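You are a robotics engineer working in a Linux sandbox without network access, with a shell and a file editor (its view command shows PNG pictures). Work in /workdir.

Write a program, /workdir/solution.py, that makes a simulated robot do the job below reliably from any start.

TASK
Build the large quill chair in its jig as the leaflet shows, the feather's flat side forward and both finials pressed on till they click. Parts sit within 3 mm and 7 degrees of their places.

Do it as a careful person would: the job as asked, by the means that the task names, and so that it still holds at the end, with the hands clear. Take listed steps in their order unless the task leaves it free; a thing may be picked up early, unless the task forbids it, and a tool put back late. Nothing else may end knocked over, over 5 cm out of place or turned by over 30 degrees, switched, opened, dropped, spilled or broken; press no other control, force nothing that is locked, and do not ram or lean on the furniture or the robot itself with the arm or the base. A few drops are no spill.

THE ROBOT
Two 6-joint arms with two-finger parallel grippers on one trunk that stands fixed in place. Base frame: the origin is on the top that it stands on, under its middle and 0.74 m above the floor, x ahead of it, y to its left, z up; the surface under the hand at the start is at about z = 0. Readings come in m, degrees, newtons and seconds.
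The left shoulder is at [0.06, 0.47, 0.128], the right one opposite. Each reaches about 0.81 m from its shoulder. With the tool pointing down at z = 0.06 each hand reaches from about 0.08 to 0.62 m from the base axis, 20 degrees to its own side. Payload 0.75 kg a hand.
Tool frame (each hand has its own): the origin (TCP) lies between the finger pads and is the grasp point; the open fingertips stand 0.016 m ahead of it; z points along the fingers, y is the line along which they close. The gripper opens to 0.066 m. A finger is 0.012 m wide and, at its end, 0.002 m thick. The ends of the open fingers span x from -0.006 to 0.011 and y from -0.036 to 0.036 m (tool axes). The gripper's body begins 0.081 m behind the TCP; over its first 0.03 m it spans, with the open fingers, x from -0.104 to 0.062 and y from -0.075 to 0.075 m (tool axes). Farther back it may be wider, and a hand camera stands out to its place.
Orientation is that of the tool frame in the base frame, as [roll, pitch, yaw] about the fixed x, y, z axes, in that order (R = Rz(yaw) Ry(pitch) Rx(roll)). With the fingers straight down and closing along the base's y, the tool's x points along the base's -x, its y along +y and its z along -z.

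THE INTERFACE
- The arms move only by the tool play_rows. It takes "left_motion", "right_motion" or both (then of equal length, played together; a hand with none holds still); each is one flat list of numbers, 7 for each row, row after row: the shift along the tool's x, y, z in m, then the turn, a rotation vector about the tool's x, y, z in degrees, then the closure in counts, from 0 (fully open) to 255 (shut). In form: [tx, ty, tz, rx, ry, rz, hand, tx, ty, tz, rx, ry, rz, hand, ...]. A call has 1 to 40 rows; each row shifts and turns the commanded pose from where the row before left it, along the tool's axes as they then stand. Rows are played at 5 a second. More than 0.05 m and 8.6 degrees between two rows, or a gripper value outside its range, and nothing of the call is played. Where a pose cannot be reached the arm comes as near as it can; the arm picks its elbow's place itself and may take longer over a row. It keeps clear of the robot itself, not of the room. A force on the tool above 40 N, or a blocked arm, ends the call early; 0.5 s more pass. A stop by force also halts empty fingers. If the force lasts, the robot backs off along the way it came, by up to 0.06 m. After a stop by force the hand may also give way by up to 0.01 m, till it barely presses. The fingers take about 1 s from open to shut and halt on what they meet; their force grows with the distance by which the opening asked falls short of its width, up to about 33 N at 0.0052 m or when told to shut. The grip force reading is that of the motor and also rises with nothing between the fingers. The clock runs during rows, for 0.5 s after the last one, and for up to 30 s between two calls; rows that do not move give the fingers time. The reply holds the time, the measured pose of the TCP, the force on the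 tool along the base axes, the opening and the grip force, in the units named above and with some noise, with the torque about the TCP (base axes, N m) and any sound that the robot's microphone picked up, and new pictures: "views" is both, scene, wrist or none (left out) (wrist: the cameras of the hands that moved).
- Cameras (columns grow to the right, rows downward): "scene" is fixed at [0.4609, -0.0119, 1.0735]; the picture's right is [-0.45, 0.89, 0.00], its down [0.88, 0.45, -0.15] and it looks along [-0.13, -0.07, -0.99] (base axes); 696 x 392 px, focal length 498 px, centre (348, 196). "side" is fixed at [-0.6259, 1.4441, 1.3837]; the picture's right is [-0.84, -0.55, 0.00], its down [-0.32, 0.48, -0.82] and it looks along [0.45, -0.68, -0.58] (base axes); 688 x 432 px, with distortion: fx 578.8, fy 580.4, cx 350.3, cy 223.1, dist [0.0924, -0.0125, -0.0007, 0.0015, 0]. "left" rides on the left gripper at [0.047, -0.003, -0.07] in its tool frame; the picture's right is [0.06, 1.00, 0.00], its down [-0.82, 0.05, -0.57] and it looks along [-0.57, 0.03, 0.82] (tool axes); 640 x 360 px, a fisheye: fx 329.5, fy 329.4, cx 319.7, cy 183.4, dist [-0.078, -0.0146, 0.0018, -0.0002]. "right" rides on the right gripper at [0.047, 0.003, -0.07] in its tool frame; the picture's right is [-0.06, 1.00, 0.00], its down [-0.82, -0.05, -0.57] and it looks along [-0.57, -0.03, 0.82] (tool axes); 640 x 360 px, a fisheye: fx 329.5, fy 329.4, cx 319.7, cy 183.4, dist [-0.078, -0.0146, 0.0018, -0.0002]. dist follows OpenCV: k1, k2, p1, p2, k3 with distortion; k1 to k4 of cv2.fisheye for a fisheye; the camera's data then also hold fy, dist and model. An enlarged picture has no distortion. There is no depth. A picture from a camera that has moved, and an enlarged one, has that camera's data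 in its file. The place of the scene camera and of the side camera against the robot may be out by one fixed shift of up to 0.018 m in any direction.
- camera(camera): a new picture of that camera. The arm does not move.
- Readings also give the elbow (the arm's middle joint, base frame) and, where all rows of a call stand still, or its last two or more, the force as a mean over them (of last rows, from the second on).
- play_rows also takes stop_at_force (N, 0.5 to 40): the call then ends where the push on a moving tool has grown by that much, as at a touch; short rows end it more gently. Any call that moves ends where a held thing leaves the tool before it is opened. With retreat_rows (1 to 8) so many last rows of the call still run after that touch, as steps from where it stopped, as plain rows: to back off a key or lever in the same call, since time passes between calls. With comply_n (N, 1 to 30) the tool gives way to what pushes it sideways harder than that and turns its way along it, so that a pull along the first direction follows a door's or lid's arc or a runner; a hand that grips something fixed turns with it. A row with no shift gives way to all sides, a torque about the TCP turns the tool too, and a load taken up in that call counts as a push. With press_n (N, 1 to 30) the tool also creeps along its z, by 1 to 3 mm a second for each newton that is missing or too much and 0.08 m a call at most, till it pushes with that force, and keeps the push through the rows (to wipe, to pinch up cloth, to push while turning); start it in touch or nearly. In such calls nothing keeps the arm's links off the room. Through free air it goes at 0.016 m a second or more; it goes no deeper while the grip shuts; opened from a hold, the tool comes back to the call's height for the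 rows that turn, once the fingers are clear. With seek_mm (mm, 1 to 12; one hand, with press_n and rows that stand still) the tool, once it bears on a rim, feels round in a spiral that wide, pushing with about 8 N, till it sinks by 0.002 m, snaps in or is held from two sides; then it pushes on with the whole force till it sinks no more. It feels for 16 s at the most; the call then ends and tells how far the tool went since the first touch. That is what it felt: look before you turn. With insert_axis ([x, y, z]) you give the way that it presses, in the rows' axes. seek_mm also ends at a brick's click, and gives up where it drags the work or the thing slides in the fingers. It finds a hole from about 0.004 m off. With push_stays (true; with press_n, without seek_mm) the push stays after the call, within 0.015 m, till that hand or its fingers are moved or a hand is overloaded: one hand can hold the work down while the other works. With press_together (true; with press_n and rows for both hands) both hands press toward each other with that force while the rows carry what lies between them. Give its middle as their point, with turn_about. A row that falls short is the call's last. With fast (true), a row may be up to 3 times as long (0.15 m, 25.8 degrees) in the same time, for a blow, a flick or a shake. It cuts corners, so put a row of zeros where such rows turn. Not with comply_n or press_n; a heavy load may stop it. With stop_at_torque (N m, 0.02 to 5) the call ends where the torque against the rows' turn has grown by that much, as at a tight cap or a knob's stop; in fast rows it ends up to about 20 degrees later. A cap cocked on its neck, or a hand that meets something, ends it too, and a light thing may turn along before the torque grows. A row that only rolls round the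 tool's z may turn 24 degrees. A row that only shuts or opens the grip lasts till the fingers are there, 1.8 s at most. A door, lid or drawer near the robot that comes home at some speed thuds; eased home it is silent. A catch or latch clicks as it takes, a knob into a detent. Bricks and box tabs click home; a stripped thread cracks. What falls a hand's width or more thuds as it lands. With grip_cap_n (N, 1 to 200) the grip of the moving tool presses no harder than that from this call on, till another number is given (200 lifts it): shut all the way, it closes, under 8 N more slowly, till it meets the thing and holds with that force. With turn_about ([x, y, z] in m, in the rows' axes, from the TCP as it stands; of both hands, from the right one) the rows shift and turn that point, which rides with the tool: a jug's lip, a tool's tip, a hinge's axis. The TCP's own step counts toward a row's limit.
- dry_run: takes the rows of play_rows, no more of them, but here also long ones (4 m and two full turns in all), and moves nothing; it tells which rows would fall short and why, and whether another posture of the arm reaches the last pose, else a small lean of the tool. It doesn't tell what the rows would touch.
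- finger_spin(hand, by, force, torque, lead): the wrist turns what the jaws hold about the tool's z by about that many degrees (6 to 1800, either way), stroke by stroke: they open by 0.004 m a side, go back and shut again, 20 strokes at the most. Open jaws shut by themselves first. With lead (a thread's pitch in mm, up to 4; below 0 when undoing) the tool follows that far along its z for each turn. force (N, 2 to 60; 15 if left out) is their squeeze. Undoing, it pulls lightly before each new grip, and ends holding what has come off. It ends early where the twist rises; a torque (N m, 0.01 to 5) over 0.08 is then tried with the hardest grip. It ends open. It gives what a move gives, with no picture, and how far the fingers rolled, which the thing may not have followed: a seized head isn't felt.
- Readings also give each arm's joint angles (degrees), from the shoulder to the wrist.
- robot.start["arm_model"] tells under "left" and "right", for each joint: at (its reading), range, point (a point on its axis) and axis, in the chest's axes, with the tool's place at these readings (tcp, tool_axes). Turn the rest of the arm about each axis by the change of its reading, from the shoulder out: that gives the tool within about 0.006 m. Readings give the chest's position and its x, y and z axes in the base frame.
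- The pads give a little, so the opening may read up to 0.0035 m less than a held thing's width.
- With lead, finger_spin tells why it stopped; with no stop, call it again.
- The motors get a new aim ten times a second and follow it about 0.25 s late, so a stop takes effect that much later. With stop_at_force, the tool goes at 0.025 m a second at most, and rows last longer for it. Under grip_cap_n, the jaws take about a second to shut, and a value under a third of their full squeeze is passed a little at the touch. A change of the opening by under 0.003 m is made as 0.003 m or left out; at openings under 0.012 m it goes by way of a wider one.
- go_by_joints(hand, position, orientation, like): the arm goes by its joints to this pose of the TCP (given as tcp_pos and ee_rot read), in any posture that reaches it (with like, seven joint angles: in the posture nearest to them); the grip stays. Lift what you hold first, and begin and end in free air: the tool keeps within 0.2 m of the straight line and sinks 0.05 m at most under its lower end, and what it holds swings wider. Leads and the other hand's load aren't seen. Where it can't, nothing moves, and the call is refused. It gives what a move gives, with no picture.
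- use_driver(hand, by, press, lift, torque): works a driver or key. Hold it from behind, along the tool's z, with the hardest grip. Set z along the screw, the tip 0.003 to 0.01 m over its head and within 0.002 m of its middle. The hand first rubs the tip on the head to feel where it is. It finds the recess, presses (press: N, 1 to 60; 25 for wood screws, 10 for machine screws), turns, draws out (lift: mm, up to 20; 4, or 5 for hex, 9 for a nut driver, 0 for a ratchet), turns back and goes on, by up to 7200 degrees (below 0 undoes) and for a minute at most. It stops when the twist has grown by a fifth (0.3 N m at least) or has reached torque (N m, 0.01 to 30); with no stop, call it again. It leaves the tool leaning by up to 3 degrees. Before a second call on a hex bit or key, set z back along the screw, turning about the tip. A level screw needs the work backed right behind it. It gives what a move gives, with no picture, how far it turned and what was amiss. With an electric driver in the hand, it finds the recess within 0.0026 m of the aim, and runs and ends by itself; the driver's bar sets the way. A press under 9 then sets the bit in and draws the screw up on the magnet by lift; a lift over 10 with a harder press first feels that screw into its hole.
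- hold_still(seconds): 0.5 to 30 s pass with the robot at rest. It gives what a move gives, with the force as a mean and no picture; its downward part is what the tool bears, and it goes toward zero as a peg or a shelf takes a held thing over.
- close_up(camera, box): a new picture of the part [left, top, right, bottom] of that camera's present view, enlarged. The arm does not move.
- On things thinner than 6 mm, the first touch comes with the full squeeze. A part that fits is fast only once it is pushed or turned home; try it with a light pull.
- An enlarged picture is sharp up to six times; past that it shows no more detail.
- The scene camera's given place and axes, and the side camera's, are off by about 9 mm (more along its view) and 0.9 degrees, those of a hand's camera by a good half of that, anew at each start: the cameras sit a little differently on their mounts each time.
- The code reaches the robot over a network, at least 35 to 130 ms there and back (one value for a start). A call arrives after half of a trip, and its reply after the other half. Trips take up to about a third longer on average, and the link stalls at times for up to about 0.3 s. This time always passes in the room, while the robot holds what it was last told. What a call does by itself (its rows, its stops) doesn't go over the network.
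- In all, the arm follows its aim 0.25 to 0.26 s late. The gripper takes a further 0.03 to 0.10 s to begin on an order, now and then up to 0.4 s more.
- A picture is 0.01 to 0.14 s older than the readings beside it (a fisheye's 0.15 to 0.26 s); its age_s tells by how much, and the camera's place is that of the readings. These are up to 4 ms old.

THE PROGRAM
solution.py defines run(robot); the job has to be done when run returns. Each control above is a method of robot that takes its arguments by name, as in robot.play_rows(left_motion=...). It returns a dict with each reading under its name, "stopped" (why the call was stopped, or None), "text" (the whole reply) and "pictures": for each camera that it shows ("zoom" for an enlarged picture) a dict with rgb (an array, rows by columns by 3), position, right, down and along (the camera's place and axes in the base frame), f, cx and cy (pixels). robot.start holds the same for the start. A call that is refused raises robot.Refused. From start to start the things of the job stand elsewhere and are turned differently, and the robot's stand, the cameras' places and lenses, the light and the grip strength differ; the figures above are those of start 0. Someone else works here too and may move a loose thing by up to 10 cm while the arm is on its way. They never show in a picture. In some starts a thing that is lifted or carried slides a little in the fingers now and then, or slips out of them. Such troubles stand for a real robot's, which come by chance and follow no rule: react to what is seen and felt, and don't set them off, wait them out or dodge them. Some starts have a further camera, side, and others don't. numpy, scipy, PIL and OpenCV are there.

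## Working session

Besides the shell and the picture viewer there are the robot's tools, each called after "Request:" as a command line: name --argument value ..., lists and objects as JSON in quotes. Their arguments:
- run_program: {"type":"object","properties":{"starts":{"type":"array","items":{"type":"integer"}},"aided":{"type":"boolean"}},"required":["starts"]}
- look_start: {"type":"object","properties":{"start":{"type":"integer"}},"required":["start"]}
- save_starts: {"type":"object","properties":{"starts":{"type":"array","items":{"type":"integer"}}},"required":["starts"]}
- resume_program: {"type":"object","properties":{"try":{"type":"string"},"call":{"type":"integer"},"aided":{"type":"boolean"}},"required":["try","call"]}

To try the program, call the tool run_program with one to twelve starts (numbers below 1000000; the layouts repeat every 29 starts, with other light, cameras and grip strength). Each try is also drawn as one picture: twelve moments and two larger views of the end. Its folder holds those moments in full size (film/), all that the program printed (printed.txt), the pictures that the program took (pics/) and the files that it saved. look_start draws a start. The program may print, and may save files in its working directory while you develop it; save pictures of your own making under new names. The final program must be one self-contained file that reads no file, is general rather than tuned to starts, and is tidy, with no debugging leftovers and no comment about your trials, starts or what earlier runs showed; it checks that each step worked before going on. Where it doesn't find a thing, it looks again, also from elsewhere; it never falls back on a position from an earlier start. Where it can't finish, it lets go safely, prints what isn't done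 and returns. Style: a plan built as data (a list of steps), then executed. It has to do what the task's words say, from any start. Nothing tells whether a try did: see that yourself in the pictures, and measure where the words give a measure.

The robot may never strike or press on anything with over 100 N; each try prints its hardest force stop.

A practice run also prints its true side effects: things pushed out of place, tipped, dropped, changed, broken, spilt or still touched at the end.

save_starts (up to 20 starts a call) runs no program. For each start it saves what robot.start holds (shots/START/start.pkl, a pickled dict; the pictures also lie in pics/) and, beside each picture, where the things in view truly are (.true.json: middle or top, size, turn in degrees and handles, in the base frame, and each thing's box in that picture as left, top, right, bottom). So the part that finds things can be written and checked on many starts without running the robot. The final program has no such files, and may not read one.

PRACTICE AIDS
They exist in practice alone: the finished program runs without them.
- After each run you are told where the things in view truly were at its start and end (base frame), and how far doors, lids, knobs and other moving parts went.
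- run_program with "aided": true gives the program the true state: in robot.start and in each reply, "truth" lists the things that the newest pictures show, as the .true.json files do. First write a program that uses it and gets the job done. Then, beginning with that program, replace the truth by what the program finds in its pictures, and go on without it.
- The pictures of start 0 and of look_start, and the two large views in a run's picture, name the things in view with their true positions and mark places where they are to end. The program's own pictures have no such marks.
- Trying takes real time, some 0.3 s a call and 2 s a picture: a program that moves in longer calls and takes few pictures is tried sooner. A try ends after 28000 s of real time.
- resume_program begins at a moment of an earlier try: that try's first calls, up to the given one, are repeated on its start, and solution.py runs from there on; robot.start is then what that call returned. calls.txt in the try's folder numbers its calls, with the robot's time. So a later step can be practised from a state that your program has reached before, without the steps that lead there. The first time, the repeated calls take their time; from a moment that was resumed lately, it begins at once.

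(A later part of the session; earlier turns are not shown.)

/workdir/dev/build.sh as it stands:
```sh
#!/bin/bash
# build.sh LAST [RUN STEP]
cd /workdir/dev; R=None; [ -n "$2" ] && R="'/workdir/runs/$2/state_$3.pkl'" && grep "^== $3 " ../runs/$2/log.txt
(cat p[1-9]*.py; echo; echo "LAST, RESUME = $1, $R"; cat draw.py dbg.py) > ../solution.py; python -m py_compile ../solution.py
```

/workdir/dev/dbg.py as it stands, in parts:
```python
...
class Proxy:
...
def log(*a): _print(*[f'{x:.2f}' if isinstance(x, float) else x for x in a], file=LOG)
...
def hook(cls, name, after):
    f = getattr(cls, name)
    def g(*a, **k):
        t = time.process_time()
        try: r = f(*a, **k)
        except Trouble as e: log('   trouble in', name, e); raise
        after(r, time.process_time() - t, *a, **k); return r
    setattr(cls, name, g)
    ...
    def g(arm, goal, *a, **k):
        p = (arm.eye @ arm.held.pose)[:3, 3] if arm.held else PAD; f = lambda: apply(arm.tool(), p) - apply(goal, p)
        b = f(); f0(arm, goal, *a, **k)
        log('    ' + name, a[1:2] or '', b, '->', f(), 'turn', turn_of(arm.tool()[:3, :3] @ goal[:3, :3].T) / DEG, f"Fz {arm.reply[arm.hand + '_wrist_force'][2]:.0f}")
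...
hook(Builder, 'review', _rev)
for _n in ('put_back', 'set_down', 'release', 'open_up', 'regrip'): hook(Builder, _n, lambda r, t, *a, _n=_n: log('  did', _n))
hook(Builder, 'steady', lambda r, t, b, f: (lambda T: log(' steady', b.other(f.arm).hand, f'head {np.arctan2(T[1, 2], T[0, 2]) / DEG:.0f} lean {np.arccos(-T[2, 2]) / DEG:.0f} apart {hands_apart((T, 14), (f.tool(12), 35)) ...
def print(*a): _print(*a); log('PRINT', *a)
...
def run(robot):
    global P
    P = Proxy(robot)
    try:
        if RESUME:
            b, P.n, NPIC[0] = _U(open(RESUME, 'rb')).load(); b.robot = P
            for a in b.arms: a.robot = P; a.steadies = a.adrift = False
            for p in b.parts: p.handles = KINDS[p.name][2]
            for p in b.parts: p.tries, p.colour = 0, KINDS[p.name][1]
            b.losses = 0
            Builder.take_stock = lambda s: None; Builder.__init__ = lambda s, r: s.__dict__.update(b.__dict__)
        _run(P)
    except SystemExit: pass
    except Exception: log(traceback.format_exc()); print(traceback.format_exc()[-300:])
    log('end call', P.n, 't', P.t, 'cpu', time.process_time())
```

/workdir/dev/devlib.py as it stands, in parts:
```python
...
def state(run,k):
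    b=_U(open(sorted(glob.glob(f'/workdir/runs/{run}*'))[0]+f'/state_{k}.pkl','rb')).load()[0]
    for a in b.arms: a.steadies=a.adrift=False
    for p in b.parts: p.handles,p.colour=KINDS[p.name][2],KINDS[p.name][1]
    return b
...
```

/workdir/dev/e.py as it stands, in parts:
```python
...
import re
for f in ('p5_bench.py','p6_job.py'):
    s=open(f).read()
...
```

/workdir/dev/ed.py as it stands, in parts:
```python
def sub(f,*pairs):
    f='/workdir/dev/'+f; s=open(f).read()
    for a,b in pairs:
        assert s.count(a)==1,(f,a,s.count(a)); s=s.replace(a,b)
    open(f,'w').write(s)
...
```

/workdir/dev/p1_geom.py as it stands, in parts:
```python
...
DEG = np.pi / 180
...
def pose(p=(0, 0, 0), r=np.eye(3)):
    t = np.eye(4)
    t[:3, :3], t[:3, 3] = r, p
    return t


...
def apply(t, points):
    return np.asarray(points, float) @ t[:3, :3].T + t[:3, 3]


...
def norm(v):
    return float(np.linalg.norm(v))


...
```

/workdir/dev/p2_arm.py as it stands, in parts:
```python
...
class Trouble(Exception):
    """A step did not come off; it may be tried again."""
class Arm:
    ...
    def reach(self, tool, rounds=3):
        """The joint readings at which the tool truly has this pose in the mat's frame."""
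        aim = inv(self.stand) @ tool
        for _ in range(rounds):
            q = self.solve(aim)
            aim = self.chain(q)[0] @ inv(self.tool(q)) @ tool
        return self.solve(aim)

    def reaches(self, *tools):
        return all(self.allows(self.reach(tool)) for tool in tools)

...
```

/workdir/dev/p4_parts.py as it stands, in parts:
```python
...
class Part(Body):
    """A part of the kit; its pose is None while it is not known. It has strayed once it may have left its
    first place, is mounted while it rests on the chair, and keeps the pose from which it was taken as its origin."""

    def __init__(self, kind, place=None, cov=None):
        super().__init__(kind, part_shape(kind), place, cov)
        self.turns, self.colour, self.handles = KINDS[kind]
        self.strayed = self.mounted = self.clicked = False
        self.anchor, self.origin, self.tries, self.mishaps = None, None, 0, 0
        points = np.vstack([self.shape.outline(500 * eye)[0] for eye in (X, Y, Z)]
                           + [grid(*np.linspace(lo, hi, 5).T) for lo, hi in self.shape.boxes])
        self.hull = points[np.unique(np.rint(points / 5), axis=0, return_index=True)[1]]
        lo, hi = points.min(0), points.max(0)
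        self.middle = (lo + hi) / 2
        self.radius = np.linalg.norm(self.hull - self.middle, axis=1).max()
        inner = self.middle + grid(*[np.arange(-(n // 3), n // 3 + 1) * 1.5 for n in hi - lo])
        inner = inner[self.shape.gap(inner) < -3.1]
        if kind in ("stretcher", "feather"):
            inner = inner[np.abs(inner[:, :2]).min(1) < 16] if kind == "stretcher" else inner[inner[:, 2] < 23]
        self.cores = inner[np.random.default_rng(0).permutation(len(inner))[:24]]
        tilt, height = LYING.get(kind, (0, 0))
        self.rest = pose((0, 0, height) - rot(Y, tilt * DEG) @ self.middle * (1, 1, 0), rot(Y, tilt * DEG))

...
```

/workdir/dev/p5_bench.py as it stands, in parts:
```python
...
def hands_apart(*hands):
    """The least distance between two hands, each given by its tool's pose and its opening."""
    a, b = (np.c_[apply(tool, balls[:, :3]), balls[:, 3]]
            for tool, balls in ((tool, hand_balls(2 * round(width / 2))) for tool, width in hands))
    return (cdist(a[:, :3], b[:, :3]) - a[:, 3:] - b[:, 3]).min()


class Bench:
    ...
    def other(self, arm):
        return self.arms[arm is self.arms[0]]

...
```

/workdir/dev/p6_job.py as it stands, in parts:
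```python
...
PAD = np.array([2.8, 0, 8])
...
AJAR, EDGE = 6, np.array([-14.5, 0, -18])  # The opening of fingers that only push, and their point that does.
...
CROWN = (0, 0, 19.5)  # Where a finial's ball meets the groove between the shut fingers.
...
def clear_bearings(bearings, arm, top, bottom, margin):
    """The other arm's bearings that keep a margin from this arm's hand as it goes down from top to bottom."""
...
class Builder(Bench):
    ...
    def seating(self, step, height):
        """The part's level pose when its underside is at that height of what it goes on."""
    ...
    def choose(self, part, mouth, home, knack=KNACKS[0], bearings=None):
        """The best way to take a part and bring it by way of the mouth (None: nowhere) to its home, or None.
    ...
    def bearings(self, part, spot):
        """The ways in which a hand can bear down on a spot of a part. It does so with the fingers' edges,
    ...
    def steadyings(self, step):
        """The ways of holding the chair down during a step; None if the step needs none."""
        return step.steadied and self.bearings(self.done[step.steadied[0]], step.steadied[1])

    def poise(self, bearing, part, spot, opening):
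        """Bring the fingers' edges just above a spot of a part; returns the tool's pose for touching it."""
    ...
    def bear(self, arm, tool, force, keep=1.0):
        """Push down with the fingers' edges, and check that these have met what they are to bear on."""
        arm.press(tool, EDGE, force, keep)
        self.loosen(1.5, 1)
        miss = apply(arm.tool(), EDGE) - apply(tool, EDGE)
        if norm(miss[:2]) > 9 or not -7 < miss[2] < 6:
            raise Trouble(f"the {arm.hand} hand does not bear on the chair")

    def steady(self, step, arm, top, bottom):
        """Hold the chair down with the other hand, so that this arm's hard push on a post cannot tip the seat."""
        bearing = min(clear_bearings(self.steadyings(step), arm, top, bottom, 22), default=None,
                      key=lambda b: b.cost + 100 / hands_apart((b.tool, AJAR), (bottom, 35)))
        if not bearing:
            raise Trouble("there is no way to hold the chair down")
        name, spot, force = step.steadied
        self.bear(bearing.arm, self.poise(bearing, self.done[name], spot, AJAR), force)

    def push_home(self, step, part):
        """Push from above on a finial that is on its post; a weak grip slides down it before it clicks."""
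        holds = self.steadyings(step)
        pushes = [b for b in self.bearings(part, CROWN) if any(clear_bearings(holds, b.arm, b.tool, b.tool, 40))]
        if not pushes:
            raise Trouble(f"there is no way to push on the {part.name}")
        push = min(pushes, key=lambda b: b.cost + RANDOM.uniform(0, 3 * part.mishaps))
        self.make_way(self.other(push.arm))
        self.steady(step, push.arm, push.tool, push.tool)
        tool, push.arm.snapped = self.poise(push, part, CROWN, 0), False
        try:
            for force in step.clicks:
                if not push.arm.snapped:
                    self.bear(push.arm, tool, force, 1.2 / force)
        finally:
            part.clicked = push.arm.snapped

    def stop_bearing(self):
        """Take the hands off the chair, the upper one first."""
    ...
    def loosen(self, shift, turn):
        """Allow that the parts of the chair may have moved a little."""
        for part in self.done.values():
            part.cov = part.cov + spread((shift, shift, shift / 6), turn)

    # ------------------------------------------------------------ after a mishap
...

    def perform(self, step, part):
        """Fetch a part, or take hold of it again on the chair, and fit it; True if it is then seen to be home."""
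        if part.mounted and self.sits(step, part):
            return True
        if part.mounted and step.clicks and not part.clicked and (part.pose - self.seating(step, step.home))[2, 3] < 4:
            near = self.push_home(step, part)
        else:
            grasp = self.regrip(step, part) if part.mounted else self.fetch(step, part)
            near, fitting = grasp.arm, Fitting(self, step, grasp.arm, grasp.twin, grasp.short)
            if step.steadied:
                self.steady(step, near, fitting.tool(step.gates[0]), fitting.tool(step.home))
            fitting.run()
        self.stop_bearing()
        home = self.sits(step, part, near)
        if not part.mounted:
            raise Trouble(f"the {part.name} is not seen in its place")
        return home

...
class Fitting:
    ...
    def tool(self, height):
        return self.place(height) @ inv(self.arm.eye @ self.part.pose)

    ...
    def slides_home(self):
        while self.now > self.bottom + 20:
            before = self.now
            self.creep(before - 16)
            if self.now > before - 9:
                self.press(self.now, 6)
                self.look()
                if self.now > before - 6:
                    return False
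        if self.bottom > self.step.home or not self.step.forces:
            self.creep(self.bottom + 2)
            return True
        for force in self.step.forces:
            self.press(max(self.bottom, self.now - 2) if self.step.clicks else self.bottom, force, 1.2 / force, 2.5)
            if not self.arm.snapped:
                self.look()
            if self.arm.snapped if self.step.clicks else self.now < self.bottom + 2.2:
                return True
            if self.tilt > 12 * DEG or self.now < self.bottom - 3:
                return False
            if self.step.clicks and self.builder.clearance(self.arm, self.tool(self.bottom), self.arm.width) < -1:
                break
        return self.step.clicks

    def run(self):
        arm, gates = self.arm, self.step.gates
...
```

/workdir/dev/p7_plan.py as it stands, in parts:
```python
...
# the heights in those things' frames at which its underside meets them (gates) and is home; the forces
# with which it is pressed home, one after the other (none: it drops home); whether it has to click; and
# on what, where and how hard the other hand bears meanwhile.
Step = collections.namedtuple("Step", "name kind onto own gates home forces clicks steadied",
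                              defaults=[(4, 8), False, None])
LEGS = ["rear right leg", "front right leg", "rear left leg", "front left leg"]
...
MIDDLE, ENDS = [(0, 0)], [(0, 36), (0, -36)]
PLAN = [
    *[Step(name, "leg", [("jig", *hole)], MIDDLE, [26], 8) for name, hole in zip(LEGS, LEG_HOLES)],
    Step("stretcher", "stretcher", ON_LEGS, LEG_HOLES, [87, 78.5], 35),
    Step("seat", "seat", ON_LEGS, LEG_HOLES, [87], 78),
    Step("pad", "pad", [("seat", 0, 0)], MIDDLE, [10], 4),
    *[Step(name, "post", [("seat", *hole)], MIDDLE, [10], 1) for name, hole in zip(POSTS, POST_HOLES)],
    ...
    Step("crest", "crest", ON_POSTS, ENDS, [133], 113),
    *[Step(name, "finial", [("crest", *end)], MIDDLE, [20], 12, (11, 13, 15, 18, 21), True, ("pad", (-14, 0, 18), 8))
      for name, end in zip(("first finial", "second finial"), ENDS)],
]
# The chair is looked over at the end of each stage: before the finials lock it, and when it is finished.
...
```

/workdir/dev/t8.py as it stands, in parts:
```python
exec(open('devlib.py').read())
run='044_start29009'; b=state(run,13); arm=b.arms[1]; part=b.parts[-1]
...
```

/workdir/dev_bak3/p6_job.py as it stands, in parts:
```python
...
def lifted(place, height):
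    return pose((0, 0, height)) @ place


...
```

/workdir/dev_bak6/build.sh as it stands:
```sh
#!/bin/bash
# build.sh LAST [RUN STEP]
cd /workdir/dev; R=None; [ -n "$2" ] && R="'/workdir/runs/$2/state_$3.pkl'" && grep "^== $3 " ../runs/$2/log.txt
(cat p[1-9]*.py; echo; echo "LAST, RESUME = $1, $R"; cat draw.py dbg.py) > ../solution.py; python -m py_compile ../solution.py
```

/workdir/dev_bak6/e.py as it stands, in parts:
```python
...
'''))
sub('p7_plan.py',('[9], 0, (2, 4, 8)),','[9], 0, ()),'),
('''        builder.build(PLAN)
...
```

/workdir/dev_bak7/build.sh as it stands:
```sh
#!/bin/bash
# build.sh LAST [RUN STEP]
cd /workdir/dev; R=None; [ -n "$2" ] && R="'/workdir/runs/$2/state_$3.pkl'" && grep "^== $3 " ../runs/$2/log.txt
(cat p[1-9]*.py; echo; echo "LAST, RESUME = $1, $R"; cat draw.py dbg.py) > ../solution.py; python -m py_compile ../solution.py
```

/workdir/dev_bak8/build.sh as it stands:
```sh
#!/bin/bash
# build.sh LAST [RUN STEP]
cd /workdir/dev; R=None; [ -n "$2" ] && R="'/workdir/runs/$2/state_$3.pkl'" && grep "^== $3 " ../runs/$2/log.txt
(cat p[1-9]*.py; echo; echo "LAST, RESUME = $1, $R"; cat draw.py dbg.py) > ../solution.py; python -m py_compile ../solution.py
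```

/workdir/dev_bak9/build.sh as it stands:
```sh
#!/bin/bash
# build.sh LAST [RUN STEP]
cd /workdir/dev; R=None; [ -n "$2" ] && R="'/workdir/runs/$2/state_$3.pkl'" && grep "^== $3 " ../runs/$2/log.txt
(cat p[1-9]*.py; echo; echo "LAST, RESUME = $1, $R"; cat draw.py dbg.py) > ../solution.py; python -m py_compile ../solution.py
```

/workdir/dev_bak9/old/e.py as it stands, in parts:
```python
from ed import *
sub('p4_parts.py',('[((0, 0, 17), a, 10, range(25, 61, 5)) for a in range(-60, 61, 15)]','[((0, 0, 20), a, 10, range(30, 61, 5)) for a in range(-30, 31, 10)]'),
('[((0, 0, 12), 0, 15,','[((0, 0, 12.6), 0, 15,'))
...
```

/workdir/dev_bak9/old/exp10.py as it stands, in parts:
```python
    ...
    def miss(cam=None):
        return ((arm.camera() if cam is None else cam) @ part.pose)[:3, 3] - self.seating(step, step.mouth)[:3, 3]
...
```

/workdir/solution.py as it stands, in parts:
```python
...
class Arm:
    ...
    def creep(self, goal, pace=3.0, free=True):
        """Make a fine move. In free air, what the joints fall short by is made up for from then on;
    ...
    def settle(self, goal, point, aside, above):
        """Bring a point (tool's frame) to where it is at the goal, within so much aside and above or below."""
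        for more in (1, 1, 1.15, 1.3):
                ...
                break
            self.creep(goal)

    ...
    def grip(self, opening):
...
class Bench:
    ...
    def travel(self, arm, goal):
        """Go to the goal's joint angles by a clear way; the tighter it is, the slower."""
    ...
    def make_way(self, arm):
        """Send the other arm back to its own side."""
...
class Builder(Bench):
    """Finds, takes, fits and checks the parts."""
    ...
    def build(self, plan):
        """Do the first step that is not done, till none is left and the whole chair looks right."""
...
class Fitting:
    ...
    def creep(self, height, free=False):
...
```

```bash
cd /workdir/dev; python - <<'E'
from ed import sub
sub('p6_job.py',
('''        """Push down with the fingers' edges, and check that these have met what they are to bear on."""
''','''        """Push down with the fingers' edges; False if these have not met what they were to bear on."""
'''),
('''        if norm(miss[:2]) > 9 or not -7 < miss[2] < 6:
            raise Trouble(f"the {arm.hand} hand does not bear on the chair")
''','''        return norm(miss[:2]) < 9 and -7 < miss[2] < 6
'''),
('''        self.bear(bearing.arm, self.poise(bearing, self.done[name], spot, AJAR), force)
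''','''        if not self.bear(bearing.arm, self.poise(bearing, self.done[name], spot, AJAR), force):
            raise Trouble(f"the {bearing.arm.hand} hand does not bear on the {name}")
'''),
('''        try:
            for force in step.clicks:
                if not push.arm.snapped:
                    self.bear(push.arm, tool, force, 1.2 / force)
        finally:
            part.clicked = push.arm.snapped
''','''        for force in step.clicks:
            if not self.bear(push.arm, tool, force, 1.2 / force) or push.arm.snapped:
                break
        part.clicked = push.arm.snapped
'''),
('''    def perform(self, step, part):
        """Fetch a part, or take hold of it again on the chair, and fit it; True if it is then seen to be home."""
''','''    def perform(self, step, part):
        """Fetch and fit a part, or finish with one that is on the chair; True if it is then seen to be home."""
'''),
('''        if part.mounted and step.clicks and not part.clicked and (part.pose - self.seating(step, step.home))[2, 3] < 4:
            near = self.push_home(step, part)
''','''        near, threaded = None, part.mounted and part.pose[2, 3] < self.seating(step, step.home + 4)[2, 3]
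        if threaded and step.clicks and not part.clicked:
            self.push_home(step, part)
'''),
('''        return self.step.clicks

''','''        return bool(self.step.clicks)

'''),
)
sub('p4_parts.py',
('''    """A part of the kit; its pose is None while it is not known. It has strayed once it may have left its
    first place, is mounted while it rests on the chair, and keeps the pose from which it was taken as its origin."""
''','''    """A part of the kit; its pose is None while it is not known. It has strayed once it may have left its first
    place and is mounted while it rests on the chair. It keeps the poses from which it was taken (origin), in which
    it was gripped (anchor) and in which it was found to be home (fitted)."""
'''),
('''        self.anchor, self.origin, self.tries, self.mishaps = None, None, 0, 0
''','''        self.origin = self.anchor = self.fitted = None
        self.tries = self.mishaps = 0
'''))
sub('p6_job.py',('''        for part in self.done.values():
            part.pose = part.fitted
''','''        for part in [part for part in self.done.values() if part is not self.jig]:
            part.pose = part.fitted
'''))
sub('p7_plan.py',
('''# with which it is pressed home, one after the other (none: it drops home); whether it has to click; and
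# on what, where and how hard the other hand bears meanwhile.
''','''# with which it is pressed home, one after the other (none: it drops home); if it has to click, those with
# which it is pushed from above till it does; and on what, where and how hard the other hand bears meanwhile.
'''),
('defaults=[(4, 8), False, None]','defaults=[(4, 8), (), None]'),
('''    *[Step(name, "finial", [("crest", *end)], MIDDLE, [20], 12, (11, 13, 15, 18, 21), True, ("pad", (-14, 0, 18), 8))
      for name, end in zip(("first finial", "second finial"), ENDS)],
''','''    *[Step(name, "finial", [("crest", *end)], MIDDLE, [20], 12, (11, 13, 15), (14, 17, 20, 23),
           ("pad", (-14, 0, 18), 8)) for name, end in zip(("first finial", "second finial"), ENDS)],
'''))
sub('dbg.py',('a.steadies = a.adrift = False','a.bears = a.adrift = False'),
('''            b.losses = 0
''','''            b.losses = 0
            for p in b.parts: p.fitted = getattr(p, 'fitted', None) if getattr(p, 'fitted', None) is not None else p.pose
'''),
("'open_up', 'regrip')", "'open_up', 'regrip', 'push_home', 'right_back')"))
s=open('dbg.py').read().split('\n')
s=[l if not l.startswith("hook(Builder, 'steady'") else """hook(Builder, 'poise', lambda r, t, b, g, part, spot, o: log(' poise', g.arm.hand, part.name, f'head {np.arctan2(r[1, 2], r[0, 2]) / DEG:.0f} cost {g.cost:.1f} apart {hands_apart((r, 14), (b.other(g.arm).tool(), 35)):.0f} {t:.0f}s', (g.arm.q / DEG).round()))""" for l in s]
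open('dbg.py','w').write('\n'.join(s))
sub('devlib.py',('a.steadies=a.adrift=False','a.bears=a.adrift=False'))
E
awk 'length>120 {print FILENAME": "FNR}' p[1-7]*.py; python lint.py
cat > t22.py <<'E'
from devlib import *
for run in ('050_start374377','058_start868155','058_start880163','055_start502099','055_start534029','057_start629821'):
    b=state(run,12); print(run,[apply(a.stand,a.shoulder).round() for a in b.arms])
    F=[p for p in b.parts if p.name=='finial']
    for k in (12,13):
        step=PLAN[k]; part=F[k-12]; part.pose=b.seating(step,step.home+1.7); t=time.time()
        holds=b.steadyings(step); B=b.bearings(part,CROWN)
        P=[x for x in B if any(clear_bearings(holds,x.arm,x.tool,x.tool,40))]
        best=min(P,key=lambda x:x.cost) if P else None
        print('  ',k,len(holds),len(B),[sum(x.arm is a for x in P) for a in b.arms], best and (best.arm.hand,round(best.cost,1),round(np.arctan2(best.tool[1,2],best.tool[0,2])/DEG),(best.arm.reach(best.tool)/DEG).round()),f'{time.time()-t:.1f}s')
    crest=b.done['crest']; g=b.choose(crest,None,None,(np.eye(3),66))
    T=crest.pose@g.hold; print('   right_back',g.arm.hand,apply(g.hold,PAD),f'cost {g.cost:.1f} head {np.arctan2(T[1,2],T[0,2])/DEG:.0f} lean {np.arccos(-T[2,2])/DEG:.0f}',g.opening,(g.arm.reach(T)/DEG).round(),g.arm.reaches(lifted(T,40)))
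E
python t22.py
```

```text
unused arg put_back step
unused arg set_down step
unused arg open_up step
unused attrs {'__doc__'}
050_start374377 [array([-298.,  440.,  128.]), array([-282., -500.,  128.])]
   12 26 33 [15, 0] ('left', np.float64(2.9), -105, array([-36.,  17.,  91., -79.,  65., -79.])) 2.2s
   13 26 34 [0, 18] ('right', np.float64(2.9), 110, array([38., 24., 80., 79., 68., 81.])) 2.0s
   right_back right [0. 0. 7.] cost 2.2 head 88 lean 30 66 [ 52.  28.  56.  19.  72. -41.] True
058_start868155 [array([-295.,  600.,  128.]), array([-311., -340.,  128.])]
   12 29 34 [18, 0] ('left', np.float64(3.0), -34, array([-70.,  30.,  70.,  76.,  36.,  94.])) 2.4s
   13 29 27 [0, 14] ('right', np.float64(2.8), 96, array([ 24.,   3., 111.,  79.,  67.,  70.])) 2.0s
   right_back right [0. 0. 7.] cost 0.6 head 79 lean 10 66 [ 47.  14.  74.   3.  83. -44.] True
058_start880163 [array([-287.,  450.,  128.]), array([-304., -490.,  128.])]
   12 26 34 [17, 0] ('left', np.float64(3.0), -107, array([-34.,  18.,  89., -81.,  69., -77.])) 2.0s
   13 26 32 [0, 16] ('right', np.float64(2.9), 108, array([39., 23., 81., 77., 66., 79.])) 1.7s
   right_back right [0. 0. 7.] cost 2.4 head 88 lean 30 66 [ 52.  29.  54.  17.  73. -43.] True
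055_start502099 [array([-290.,  565.,  128.]), array([-323., -374.,  128.])]
   12 29 35 [19, 0] ('left', np.float64(3.0), -105, array([-45.,  30.,  70., -77.,  60., -90.])) 2.1s
   13 29 32 [0, 14] ('right', np.float64(2.7), 98, array([ 32.,   8., 103.,  76.,  63.,  71.])) 2.0s
   right_back right [0. 0. 7.] cost 0.6 head 84 lean 20 66 [ 50.  17.  71.   5.  76. -47.] True
055_start534029 [array([-338.,  454.,  128.]), array([-321., -486.,  128.])]
   12 28 34 [16, 0] ('left', np.float64(3.0), -102, array([-35.,  16.,  92., -82.,  65., -76.])) 1.8s
   13 28 33 [0, 16] ('right', np.float64(2.9), 106, array([41., 21., 84., 77., 61., 83.])) 1.9s
   right_back right [0. 0. 7.] cost 2.7 head 88 lean 30 66 [ 54.  28.  56.  14.  69. -37.] True
057_start629821 [array([-284.,  450.,  128.]), array([-317., -489.,  128.])]
   12 27 33 [16, 0] ('left', np.float64(3.0), -107, array([-35.,  17.,  91., -82.,  66., -75.])) 2.1s
   13 27 33 [0, 17] ('right', np.float64(2.8), 106, array([40., 22., 83., 78., 62., 76.])) 2.0s
   right_back left [0. 0. 7.] cost 2.5 head -86 lean 20 66 [ -51.   24.   59.  -14.   78. -138.] True
```

```bash
cd /workdir/dev; cat > tip.py <<'E'

STAGES = [PLAN]
PLAN[-1] = PLAN[-1]._replace(forces=(4,))
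_park = Builder.park
def park(b):
    for shift in (-20, 18):
        crest = b.done['crest']; g = b.choose(crest, None, None, (np.eye(3), 66)); arm = g.arm; tool = crest.pose @ g.hold
        log('== 98 TIP', shift, 'call', P.n)
        b.make_way(arm); arm.grip(66); b.travel(arm, arm.reach(lifted(tool, 40))); arm.settle(tool, PAD, 2, 2.5); arm.grip(17)
        arm.creep(pose((shift, 0, 0)) @ tool, 1.5, free=False); arm.grip(60); arm.creep(lifted(arm.tool(), 45), free=False)
        try: b.build(PLAN)
        except Trouble as e: print('stopped', e); break
    _park(b)
Builder.park = park
E
./build.sh 99 050_start374377 12; cat tip.py >> ../solution.py
```

```text
== 12 first finial call 428 t 837 cpu 155
== 12 first finial call 504 t 1002 cpu 171
```

Request:
resume_program --try "050_start374377" --call 428

```text
start 374377: the program ran to its end; ended at 1882 s after 459 calls; force stops 0; side effects: none; picture: runs/060_start374377/film.png
truly, at the start (base frame, m): swan quill leg middle [0.455, 0.32, 0.054], turned -90.0 degrees; swan quill leg middle [0.455, 0.272, 0.054], turned -90.0 degrees; swan quill leg middle [0.455, 0.224, 0.054], turned -90.0 degrees; swan quill leg middle [0.455, 0.176, 0.054], turned -90.0 degrees; quill stretcher frame middle [0.35, 0.185, 0.023], turned -90.0 degrees; maple seat frame middle [0.367, 0.345, 0.023], turned -80.0 degrees; long quill post middle [0.465, -0.136, 0.08], turned -90.0 degrees; long quill post middle [0.465, -0.248, 0.08], turned -90.0 degrees; maple back rail middle [0.38, -0.15, 0.023], turned -90.0 degrees; feather splat middle [0.465, -0.189, 0.055], turned -90.0 degrees; arched crest rail middle [0.33, -0.15, 0.028], turned -90.0 degrees; drop-in seat pad middle [0.431, -0.302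, 0.019], turned -15.0 degrees; brass finial middle [0.519, -0.25, 0.017], turned -134.0 degrees; brass finial middle [0.328, -0.425, 0.007], turned 119.0 degrees; weighted chair jig middle [0.325, 0.02, 0.023], turned -90.0 degrees; chair job board middle [0.36, 0.02, 0.014], turned -90.0 degrees
truly, at the end (base frame, m): swan quill leg middle [0.352, -0.011, 0.061], turned -139.0 degrees; swan quill leg middle [0.298, -0.011, 0.061], turned -121.0 degrees; swan quill leg middle [0.352, 0.053, 0.061], turned -118.0 degrees; swan quill leg middle [0.298, 0.053, 0.061], turned -120.0 degrees; quill stretcher frame middle [0.325, 0.021, 0.057], turned -90.0 degrees; maple seat frame middle [0.329, 0.021, 0.101], turned -90.0 degrees; long quill post middle [0.441, 0.057, 0.029], turned -133.0 degrees; long quill post middle [0.443, -0.015, 0.029], turned -90.0 degrees; maple back rail middle [0.415, 0.021, 0.033], turned -87.0 degrees; feather splat middle [0.451, 0.027, 0.022], turned -81.0 degrees; arched crest rail middle [0.498, 0.021, 0.019], turned -88.0 degrees; drop-in seat pad middle [0.325, 0.021, 0.109], turned 90.0 degrees; brass finial middle [0.509, 0.057, 0.018], turned 84.0 degrees; brass finial middle [0.512, -0.015, 0.018], turned -96.0 degrees; teal t-shirt middle [0.304, 0.545, 0.034], its own corners (two of the hem, then the upper outer ends) [[0.373, 0.545, 0.002], [0.316, 0.545, 0.001], [0.275, 0.639, 0.001], [0.363, 0.463, 0.005]], the middle of its top edge [0.213, 0.55, 0.002], 21% lying open; yellow duster middle [0.384, -0.495, 0.016], its own corners [[0.397, -0.523, 0.001], [0.309, -0.489, 0.001], [0.391, -0.547, 0.021], [0.52, -0.53, 0.001]], 28% lying open
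second finial: the right arm fell short: stopped in row 8 (right hand): the held thing left the tool; the commanded pose is now the measured one
second finial: the right arm fell short: stopped in row 7 (right hand): the held thing left the tool; the commanded pose is now the measured one
The chair is built.
stopped the chair has come apart
```

```bash
cd /workdir/runs; grep -v "^  look" 060_start374377/log.txt | grep -v "^    [a-z ]*\(leg\|post\|rail\|pad\|seat\|stretcher\)" | cut -c1-170 | awk '/^== 12/{f=1} f' | grep -v "meas inspect\|  grip" | sed -n 14,150p
```

```text
   meas grab finial 0.89/210 d [ 0.2  0.1  0.1 -0.2 -0.1 -0. ] at [-112.6 -179.8   16.5] ax [57.1 -0.2] yaw -0.0 v90 
    creep  [19.7 -1.8 11.8] -> [ 0.2 -0.4 -2.2] turn [-0.3 -0.1 -0. ] Fz -3
    creep  [ 0.2 -0.4 13.3] -> [1.  0.4 3.5] turn [ 0.3 -0.4  0.2] Fz 1
    creep  [1.  0.4 3.5] -> [-0.4 -0.2  0.5] turn [0.2 0.1 0.1] Fz -0
   meas grab finial 0.86/145 d [-0.  -0.   0.1 -0.2 -0.5  0. ] at [-112.5 -179.9   16.5] ax [57.1 -0. ] yaw 2.8 v91 
    creep  [-0.6  1.2  4.6] -> [-0.7 -0.2 -1.2] turn [0.2 0.6 0.1] Fz 2
 poise left pad head -8 cost 3.6 apart 54 1s [-80.  27.  99.  88.  64.  56.]
    press (8,) [-0.7 -0.2  7.8] -> [-1.4  1.3  0.8] turn [0.8 0.8 0.4] Fz 13
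    creep  [0.  0.5 9.1] -> [-1.1  0.5 -4.4] turn [-0.2  0.5  0. ] Fz -2
   meas check_hold finial 0.89/114 d [ 0.3  0.1 -0.   0.2 -0.7  0. ] at [  6.2  36.3 240.7] ax [ 0.5 -0.5] yaw 75.3 v92 
   meas look crest 0.45/260 d [ 0.1 -0.  -0.  -0.  -0.   0.1] at [  7.6   0.1 209.9] ax [-0.5 -0. ] yaw 3.1 v93 
   meas look crest 0.84/239 d [-1.1  3.5 -0.1 -0.9  0.2 -2.5] at [  6.3   3.5 209.8] ax [-0.2  0.9] yaw 0.6 v94 
    creep  [ 0.3 -3.5  5.7] -> [-1.5 -1.5  4.4] turn [ 0.2 -0.1 -0. ] Fz 2
    creep  [-1.5 -1.5  4.4] -> [-0.4 -0.4  1.9] turn [ 0.2  0.  -0.1] Fz -4
    press (3.5,) [-0.4 -0.4  8.4] -> [ 1.  -1.3 -4.6] turn [-0.8 -0.3  0.2] Fz 5
   meas check_hold finial 0.83/109 d [ 0.2  0.   0.  -0.  -0.7  0. ] at [  6.5  37.8 224.2] ax [-0.7  0.8] yaw 75.8 v95 
    press (11,) [ 0.6 -1.4  1.5] -> [ 0.7 -0.2 -0.5] turn [ 0.  -0.3  0.2] Fz -3
   meas check_hold finial 0.69/85 d [ 2.1  0.2  1.5  0.4 -3.5  0. ] at [  7.1  41.  223.3] ax [-0.7 -2.7] yaw 75.4 v96 
    press (13,) [0.8 1.7 1.7] -> [ 0.6 -1.1 -1.9] turn [-0.4 -0.1  0.2] Fz -2
   meas check_hold finial 0.57/72 d [ 3.4  0.2  5.5  0.3 -7.5  0. ] at [  7.5  40.3 223.6] ax [-1.3 -3.5] yaw 75.2 v97 
   meas check_hold finial 0.65/72 d [-0.4  0.1  0.3  1.3 -0.9 -0.9] at [  7.3  39.9 223.9] ax [-0.3 -4.6] yaw 74.3 v98 
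    creep  [  6.6  24.1 -24.5] -> [ 0.4  0.4 -2.5] turn [-0.4  0.   0.2] Fz -6
   meas shows finial 0.82/217 d [ 0.3 -0.5  1.8  1.4 -0.1  0. ] at [  7.4  37.4 223.2] ax [-0.1 -1.4] yaw -0.4 v99 
  sits False [ 0.3 -0.5  1.8  1.4 -0.1  0. ] sd 1.5
== 12 first finial call 497 t 991 cpu 22
   meas shows finial 0.88/198 d [0.1 0.2 2.  0.  0.6 0. ] at [  7.1  36.  223.5] ax [ 0.6 -0. ] yaw -0.2 v100 
  sits False [0.1 0.2 2.  0.  0.6 0. ] sd 1.5
    creep  [-3.4  0.2  8.1] -> [-2.8 -1.  -2. ] turn [0.2 0.4 0. ] Fz -1
    creep  [-2.8 -1.  -2. ] -> [-0.3 -0.6  1. ] turn [ 0.1 -0.1 -0.1] Fz 0
 poise right pad head 13 cost 3.3 apart 330 1s [ 79.  31.  92. -88.  61. -61.]
    press (8,) [-0.3 -0.6 10. ] -> [-0.9 -1.8  0.2] turn [-0.4  0.9 -0.3] Fz 12
    creep  [2.3 0.2 7.1] -> [ 1.2  1.  -1.6] turn [ 0.3 -0.1  0.4] Fz -1
 poise left finial head -105 cost 2.9 apart 70 1s [-36.  16.  91. -78.  65. -81.]
   !! None snap
    press (14,) [1.2 1.  7.4] -> [-0.   0.9 -1.1] turn [ 0.5 -0.4 -0.1] Fz 0
  did push_home
   meas shows finial 0.83/186 d [-0.1  0.3  0.8 -0.   0.4 -0. ] at [  7.6  35.  221.9] ax [0.4 0. ] yaw -0.6 v101 
  sits True [-0.1  0.3  0.8 -0.   0.4 -0. ] sd 1.5
== 13 second finial call 523 t 1080 cpu 30
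 RELAY
 choose right [-4.4  0.  13.4] head -148 lean -6 q [  9.  -7. 143.   3.  39. 156.] -> head 0 lean -5 q [ 57.  15. 111.   5.  57.  55.] short 0.00 cost 7.62 opening 28 4s
   meas grab finial 0.83/277 d [ 0.1  0.  -0.2  0.3  1.7  0. ] at [ -23.9 -439.9    6.5] ax [-48.9 -29.8] yaw -148.0 v104 
    creep  [-1.5 -3.2 20.7] -> [ 1.  -0.4  0.5] turn [ 0.1 -0.2  0.1] Fz -2
    creep  [ 1.  -0.4 16. ] -> [0.7 0.  0.5] turn [-0.  -0.1  0.1] Fz -4
   meas grab finial 0.75/246 d [-0.5 -0.4 -0.2 -0.5  0.1 -0. ] at [ -23.5 -440.1    7. ] ax [-48.6 -30.3] yaw -145.6 v105 
   meas check_hold finial 0.69/60 d [ 0.3  0.1  0.1 -0.1 -1.   0. ] at [-113.7 -179.9   35.5] ax [57.   0.3] yaw -1.4 v106 
    creep  [-1.1  0.2 10. ] -> [-1.2  0.4  0.9] turn [ 0.1 -0.   0. ] Fz -0
    creep  [-1.2  0.4  9.9] -> [-0.8 -0.4  0.3] turn [-0. -0. -0.] Fz -1
    creep  [ -3.5   0.1 -34.8] -> [-0.7 -1.  -2.2] turn [-0.3  0.1 -0. ] Fz -3
 choose right [-3.4  0.  15.5] head 0 lean -36 q [45. 29. 96. 25. 83. 36.] -> head 59 lean 50 q [56.  6. 94.  3. 31. -4.] short 0.00 cost 4.09 opening 28 2s
   meas grab finial 0.89/210 d [ 0.1  0.   0.1 -0.2 -0.  -0. ] at [-113.1 -180.6   16.5] ax [57.2  0.6] yaw -0.1 v109 
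    creep  [20.5 -0.6 11.5] -> [-0.9 -1.1 -2.8] turn [-0.5  0.1  0.3] Fz -2
    creep  [-0.9 -1.1 12.7] -> [1.1 1.4 1.4] turn [ 0.4 -0.5  0. ] Fz 0
    creep  [1.1 1.4 1.4] -> [-0.5 -0.   1.1] turn [ 0.2 -0.   0. ] Fz 0
   meas grab finial 0.85/146 d [-0.3 -0.   0.1  0.5 -0.5 -0. ] at [-113.  -180.7   16.8] ax [57.1  0.1] yaw 3.2 v110 
   !! stopped in row 8 (right hand): the held thing left the tool; the commanded pose is now the measured one None
PRINT second finial: the right arm fell short: stopped in row 8 (right hand): the held thing left the tool; the commanded pose is now the measured one
  did open_up
    creep  [-20.7  -0.3 -28.2] -> [-0.7 -0.3  0.4] turn [ 0.1  0.3 -0.1] Fz 1
  did release
  did open_up
   meas shows feather 0.73/169 d [ 0.1  0.1  0.1 -0.8 -0.5 -0.4] at [  7.3   0.  124.8] ax [-0.5  0.8] yaw -0.9 v111 
  sits True [ 0.1  0.1  0.1 -0.8 -0.5 -0.4] sd 0.5
== 99 review [] call 583 t 1198 cpu 45
    feather [ 0.1  0.1  0.1 -0.8 -0.5 -0.4] 125/169 False
    crest [ 0.3 -0.2 -0.1 -0.1 -1.5  0. ] 217/267 False
    first finial [-0.1 -0.1  0.5 -0.4  0.2 -0.2] 89/103 True
== 13 second finial call 583 t 1199 cpu 45
 RELAY
 choose right [-4.4  0.  13.4] head 52 lean -5 q [ 59.  18. 106.   1.  61.   8.] -> head 0 lean -5 q [ 57.  15. 111.   5.  57.  55.] short 0.00 cost 6.37 opening 28 4s
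   meas grab finial 0.78/274 d [ 0.1 -0.7  0.7  0.4  0.2  0. ] at [-105.7 -181.    16.1] ax [35.4 44.8] yaw 53.2 v114 
    creep  [-0.9  4.6 19.2] -> [-0.3  1.7  0.4] turn [ 0.1  0.1 -0. ] Fz 0
    creep  [-0.3  1.7 15.9] -> [0.3 0.9 0.1] turn [ 0.3 -0.1  0. ] Fz -0
   meas grab finial 0.81/246 d [-0.6 -0.1 -0.1 -0.3 -0.  -0. ] at [-106.1 -181.    16.7] ax [35.1 45. ] yaw 53.5 v115 
   meas check_hold finial 0.71/61 d [ 0.3  0.   0.1  0.  -1.1 -0. ] at [-112.4 -179.8   34.2] ax [57.  -0.3] yaw -0.5 v116 
    creep  [0.2 0.3 8.7] -> [-1.1  1.   1. ] turn [-0.   0.1  0.3] Fz 0
    creep  [-1.1  1.  10. ] -> [0.5 0.5 0.8] turn [ 0.2 -0.1 -0.2] Fz 0
    creep  [ -3.5   0.2 -34.8] -> [-0.6  0.2 -2. ] turn [-0.2  0.1  0.1] Fz -2
 choose right [-3.4  0.  15.5] head -0 lean -35 q [45. 29. 96. 25. 81. 37.] -> head 60 lean 50 q [56.  6. 93.  3. 31. -4.] short 0.00 cost 5.52 opening 28 2s
   meas grab finial 0.90/209 d [ 0.7  0.2  0.1 -0.1 -0.3 -0. ] at [-112.1 -179.4   16.1] ax [57.  -0.4] yaw -0.1 v119 
    creep  [21.7 -0.9 13.3] -> [-0.2  0.8 -2.5] turn [-0.2  0.   0.2] Fz -4
    creep  [-0.2  0.8 13. ] -> [0.2 0.4 2.6] turn [ 0.1 -0.3  0.2] Fz -1
    creep  [0.2 0.4 2.6] -> [0.4 0.1 2.1] turn [ 0.2  0.  -0.2] Fz 0
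    creep  [0.4 0.1 2.1] -> [0.2 0.5 1.2] turn [ 0.2 -0.1 -0.2] Fz 0
   meas grab finial 0.87/148 d [-0.3 -0.1  0.1 -0.  -0.6 -0. ] at [-112.  -179.4   16.4] ax [57.  -0.6] yaw 1.4 v120 
   !! stopped in row 7 (right hand): the held thing left the tool; the commanded pose is now the measured one None
PRINT second finial: the right arm fell short: stopped in row 7 (right hand): the held thing left the tool; the commanded pose is now the measured one
  did open_up
    creep  [-19.5   0.3 -29. ] -> [-0.5 -1.7 -2. ] turn [-0.3  0.4 -0. ] Fz 1
  did release
  did open_up
   meas shows feather 0.73/168 d [ 0.2  0.1  0.1 -0.8 -0.6 -0.8] at [  7.3   0.1 124.9] ax [-0.5  0.8] yaw -1.1 v121 
  sits True [ 0.2  0.1  0.1 -0.8 -0.6 -0.8] sd 0.4
== 99 review [] call 643 t 1317 cpu 62
    feather [ 0.2  0.1  0.1 -0.8 -0.6 -0.8] 124/168 False
    crest [ 0.2 -0.1 -0.  -0.  -1.8  0.1] 216/267 False
    first finial [-0.  -0.2  0.4 -0.4  0.2 -0.4] 85/102 True
== 13 second finial call 643 t 1317 cpu 63
 choose right [-3.9  0.  14.9] head -2 lean -26 q [ 47.  23. 102.  21.  73.  40.] -> head 75 lean 60 q [ 49.   5. 100.  53.  27. -62.] short 0.00 cost 7.53 opening 28 2s
   meas grab finial 0.88/204 d [ 0.4 -0.2  0.3  0.4 -0.6  0. ] at [-108.9 -186.1   16.2] ax [57.1 -2.6] yaw 0.1 v124 
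    creep  [17.1  0.3 15.9] -> [ 0.1  1.8 -1.3] turn [-0.1  0.   0.3] Fz -2
    creep  [ 0.1  1.8 14.2] -> [0.7 0.7 2.7] turn [ 0.4 -0.3 -0.1] Fz 0
    creep  [0.7 0.7 2.7] -> [-0.5 -0.   0.9] turn [-0.  -0.1  0. ] Fz -0
   meas grab finial 0.83/149 d [-0.2  0.1  0.   0.6 -0.5 -0. ] at [-108.9 -186.6   16.4] ax [57.  -3.2] yaw -0.2 v125 
    creep  [-1.3 -0.2  5.8] -> [-0.8 -1.3  0.3] turn [-0.2  0.5 -0.2] Fz 2
 poise left pad head -9 cost 3.4 apart 52 1s [-80.  27.  99.  89.  64.  55.]
    press (8,) [-0.8 -1.3  9.3] -> [-1.4  1.8  1.2] turn [0.7 0.8 0.6] Fz 14
    creep  [-0.4  1.2 10.6] -> [-1.4  0.7  1.8] turn [-0.1  0.1  0.2] Fz -1
   meas check_hold finial 0.80/78 d [ 1.3 -0.3  1.4 -0.3 -3.9 -0. ] at [  5.3 -34.2 248.7] ax [-1.3 -3.6] yaw 74.9 v126 
   meas look crest 0.89/351 d [ 0.   0.1 -0.1  0.   0.1  0. ] at [  5.9   3.  209.7] ax [-0.5 -0.1] yaw 0.2 v127 
    creep  [-0.6 -1.8 13.4] -> [-0.4  0.7 -1.1] turn [-0.2  0.   0.1] Fz -0
    press (3.5,) [-0.4  0.7  5.4] -> [ 1.2 -1.  -4.6] turn [-0.5 -0.3  0.2] Fz 2
   meas check_hold finial 0.80/116 d [-0.4 -0.2  1.4 -0.5 -0.4 -0. ] at [  5.7 -34.5 224.1] ax [0.4 4. ] yaw 75.3 v128 
    press (4,) [ 0.5 -2.6  1.7] -> [ 0.7 -0.7  1.5] turn [ 0.2 -0.3 -0.1] Fz 2
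   meas check_hold finial 0.83/115 d [-0.4 -0.2  1.4 -0.7 -0.2 -0. ] at [  5.9 -33.6 223.9] ax [-0.5  0.1] yaw 75.3 v129 
    creep  [  7.7  29.2 -17.8] -> [ 0.7  0.7 -2.8] turn [-0.2  0.4 -0.2] Fz -1
   meas shows finial 0.88/206 d [-0.2 -0.2  2.2  2.9 -1.  -0. ] at [  7.1 -33.8 223.7] ax [-1.  -2.9] yaw 0.1 v130 
  sits False [-0.2 -0.2  2.2  2.9 -1.  -0. ] sd 1.5
== 13 second finial call 682 t 1408 cpu 74
   meas shows finial 0.87/199 d [-0.3 -0.3  1.9  0.3 -0.1 -0. ] at [  7.1 -34.4 223.3] ax [-0.1 -0.3] yaw 0.3 v131 
  sits False [-0.3 -0.3  1.9  0.3 -0.1 -0. ] sd 1.5
    creep  [-1.5  1.4  6.7] -> [-1.  -0.5  0.8] turn [-0.1  0.3 -0.2] Fz 0
 poise left pad head -9 cost 3.4 apart 359 1s [-80.  27. 100.  89.  64.  55.]
    press (8,) [-1.  -0.5  9.8] -> [-1.5  1.7  0.8] turn [0.5 0.9 0.6] Fz 14
    creep  [-0.   0.2  9.4] -> [-0.1  0.6  0.9] turn [-0.2 -0.2 -0. ] Fz -0
 poise right finial head 94 cost 3.1 apart 70 1s [42. 16. 90. 83. 49. 82.]
    press (14,) [-0.1  0.6  9.9] -> [ 0.7 -1.7 -0.8] turn [-0.2 -0.4 -0. ] Fz 3
   !! None snap
    press (17,) [ 0.7 -1.7 -0.8] -> [-0.6  0.5 -1.6] turn [-0.3 -0.4  0.2] Fz 1
  did push_home
   meas shows finial 0.84/199 d [-0.2 -0.2  0.6  0.4 -0.4  0. ] at [  7.7 -34.2 221.5] ax [-0.4 -0.4] yaw 0.4 v132 
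  sits True [-0.2 -0.2  0.6  0.4 -0.4  0. ] sd 1.5
   meas shows feather 0.71/171 d [ 0.1  0.1 -0.  -0.3 -0.2 -0.7] at [  7.2   0.6 124.7] ax [-0.2  0.3] yaw -0.6 v133 
  sits True [ 0.1  0.1 -0.  -0.3 -0.2 -0.7] sd 0.4
== 99 review [] call 723 t 1532 cpu 86
    feather [ 0.1  0.1 -0.  -0.3 -0.2 -0.7] 123/171 False
    crest [ 0.5 -0.3  0.  -0.  -1.5 -0.2] 191/245 False
```

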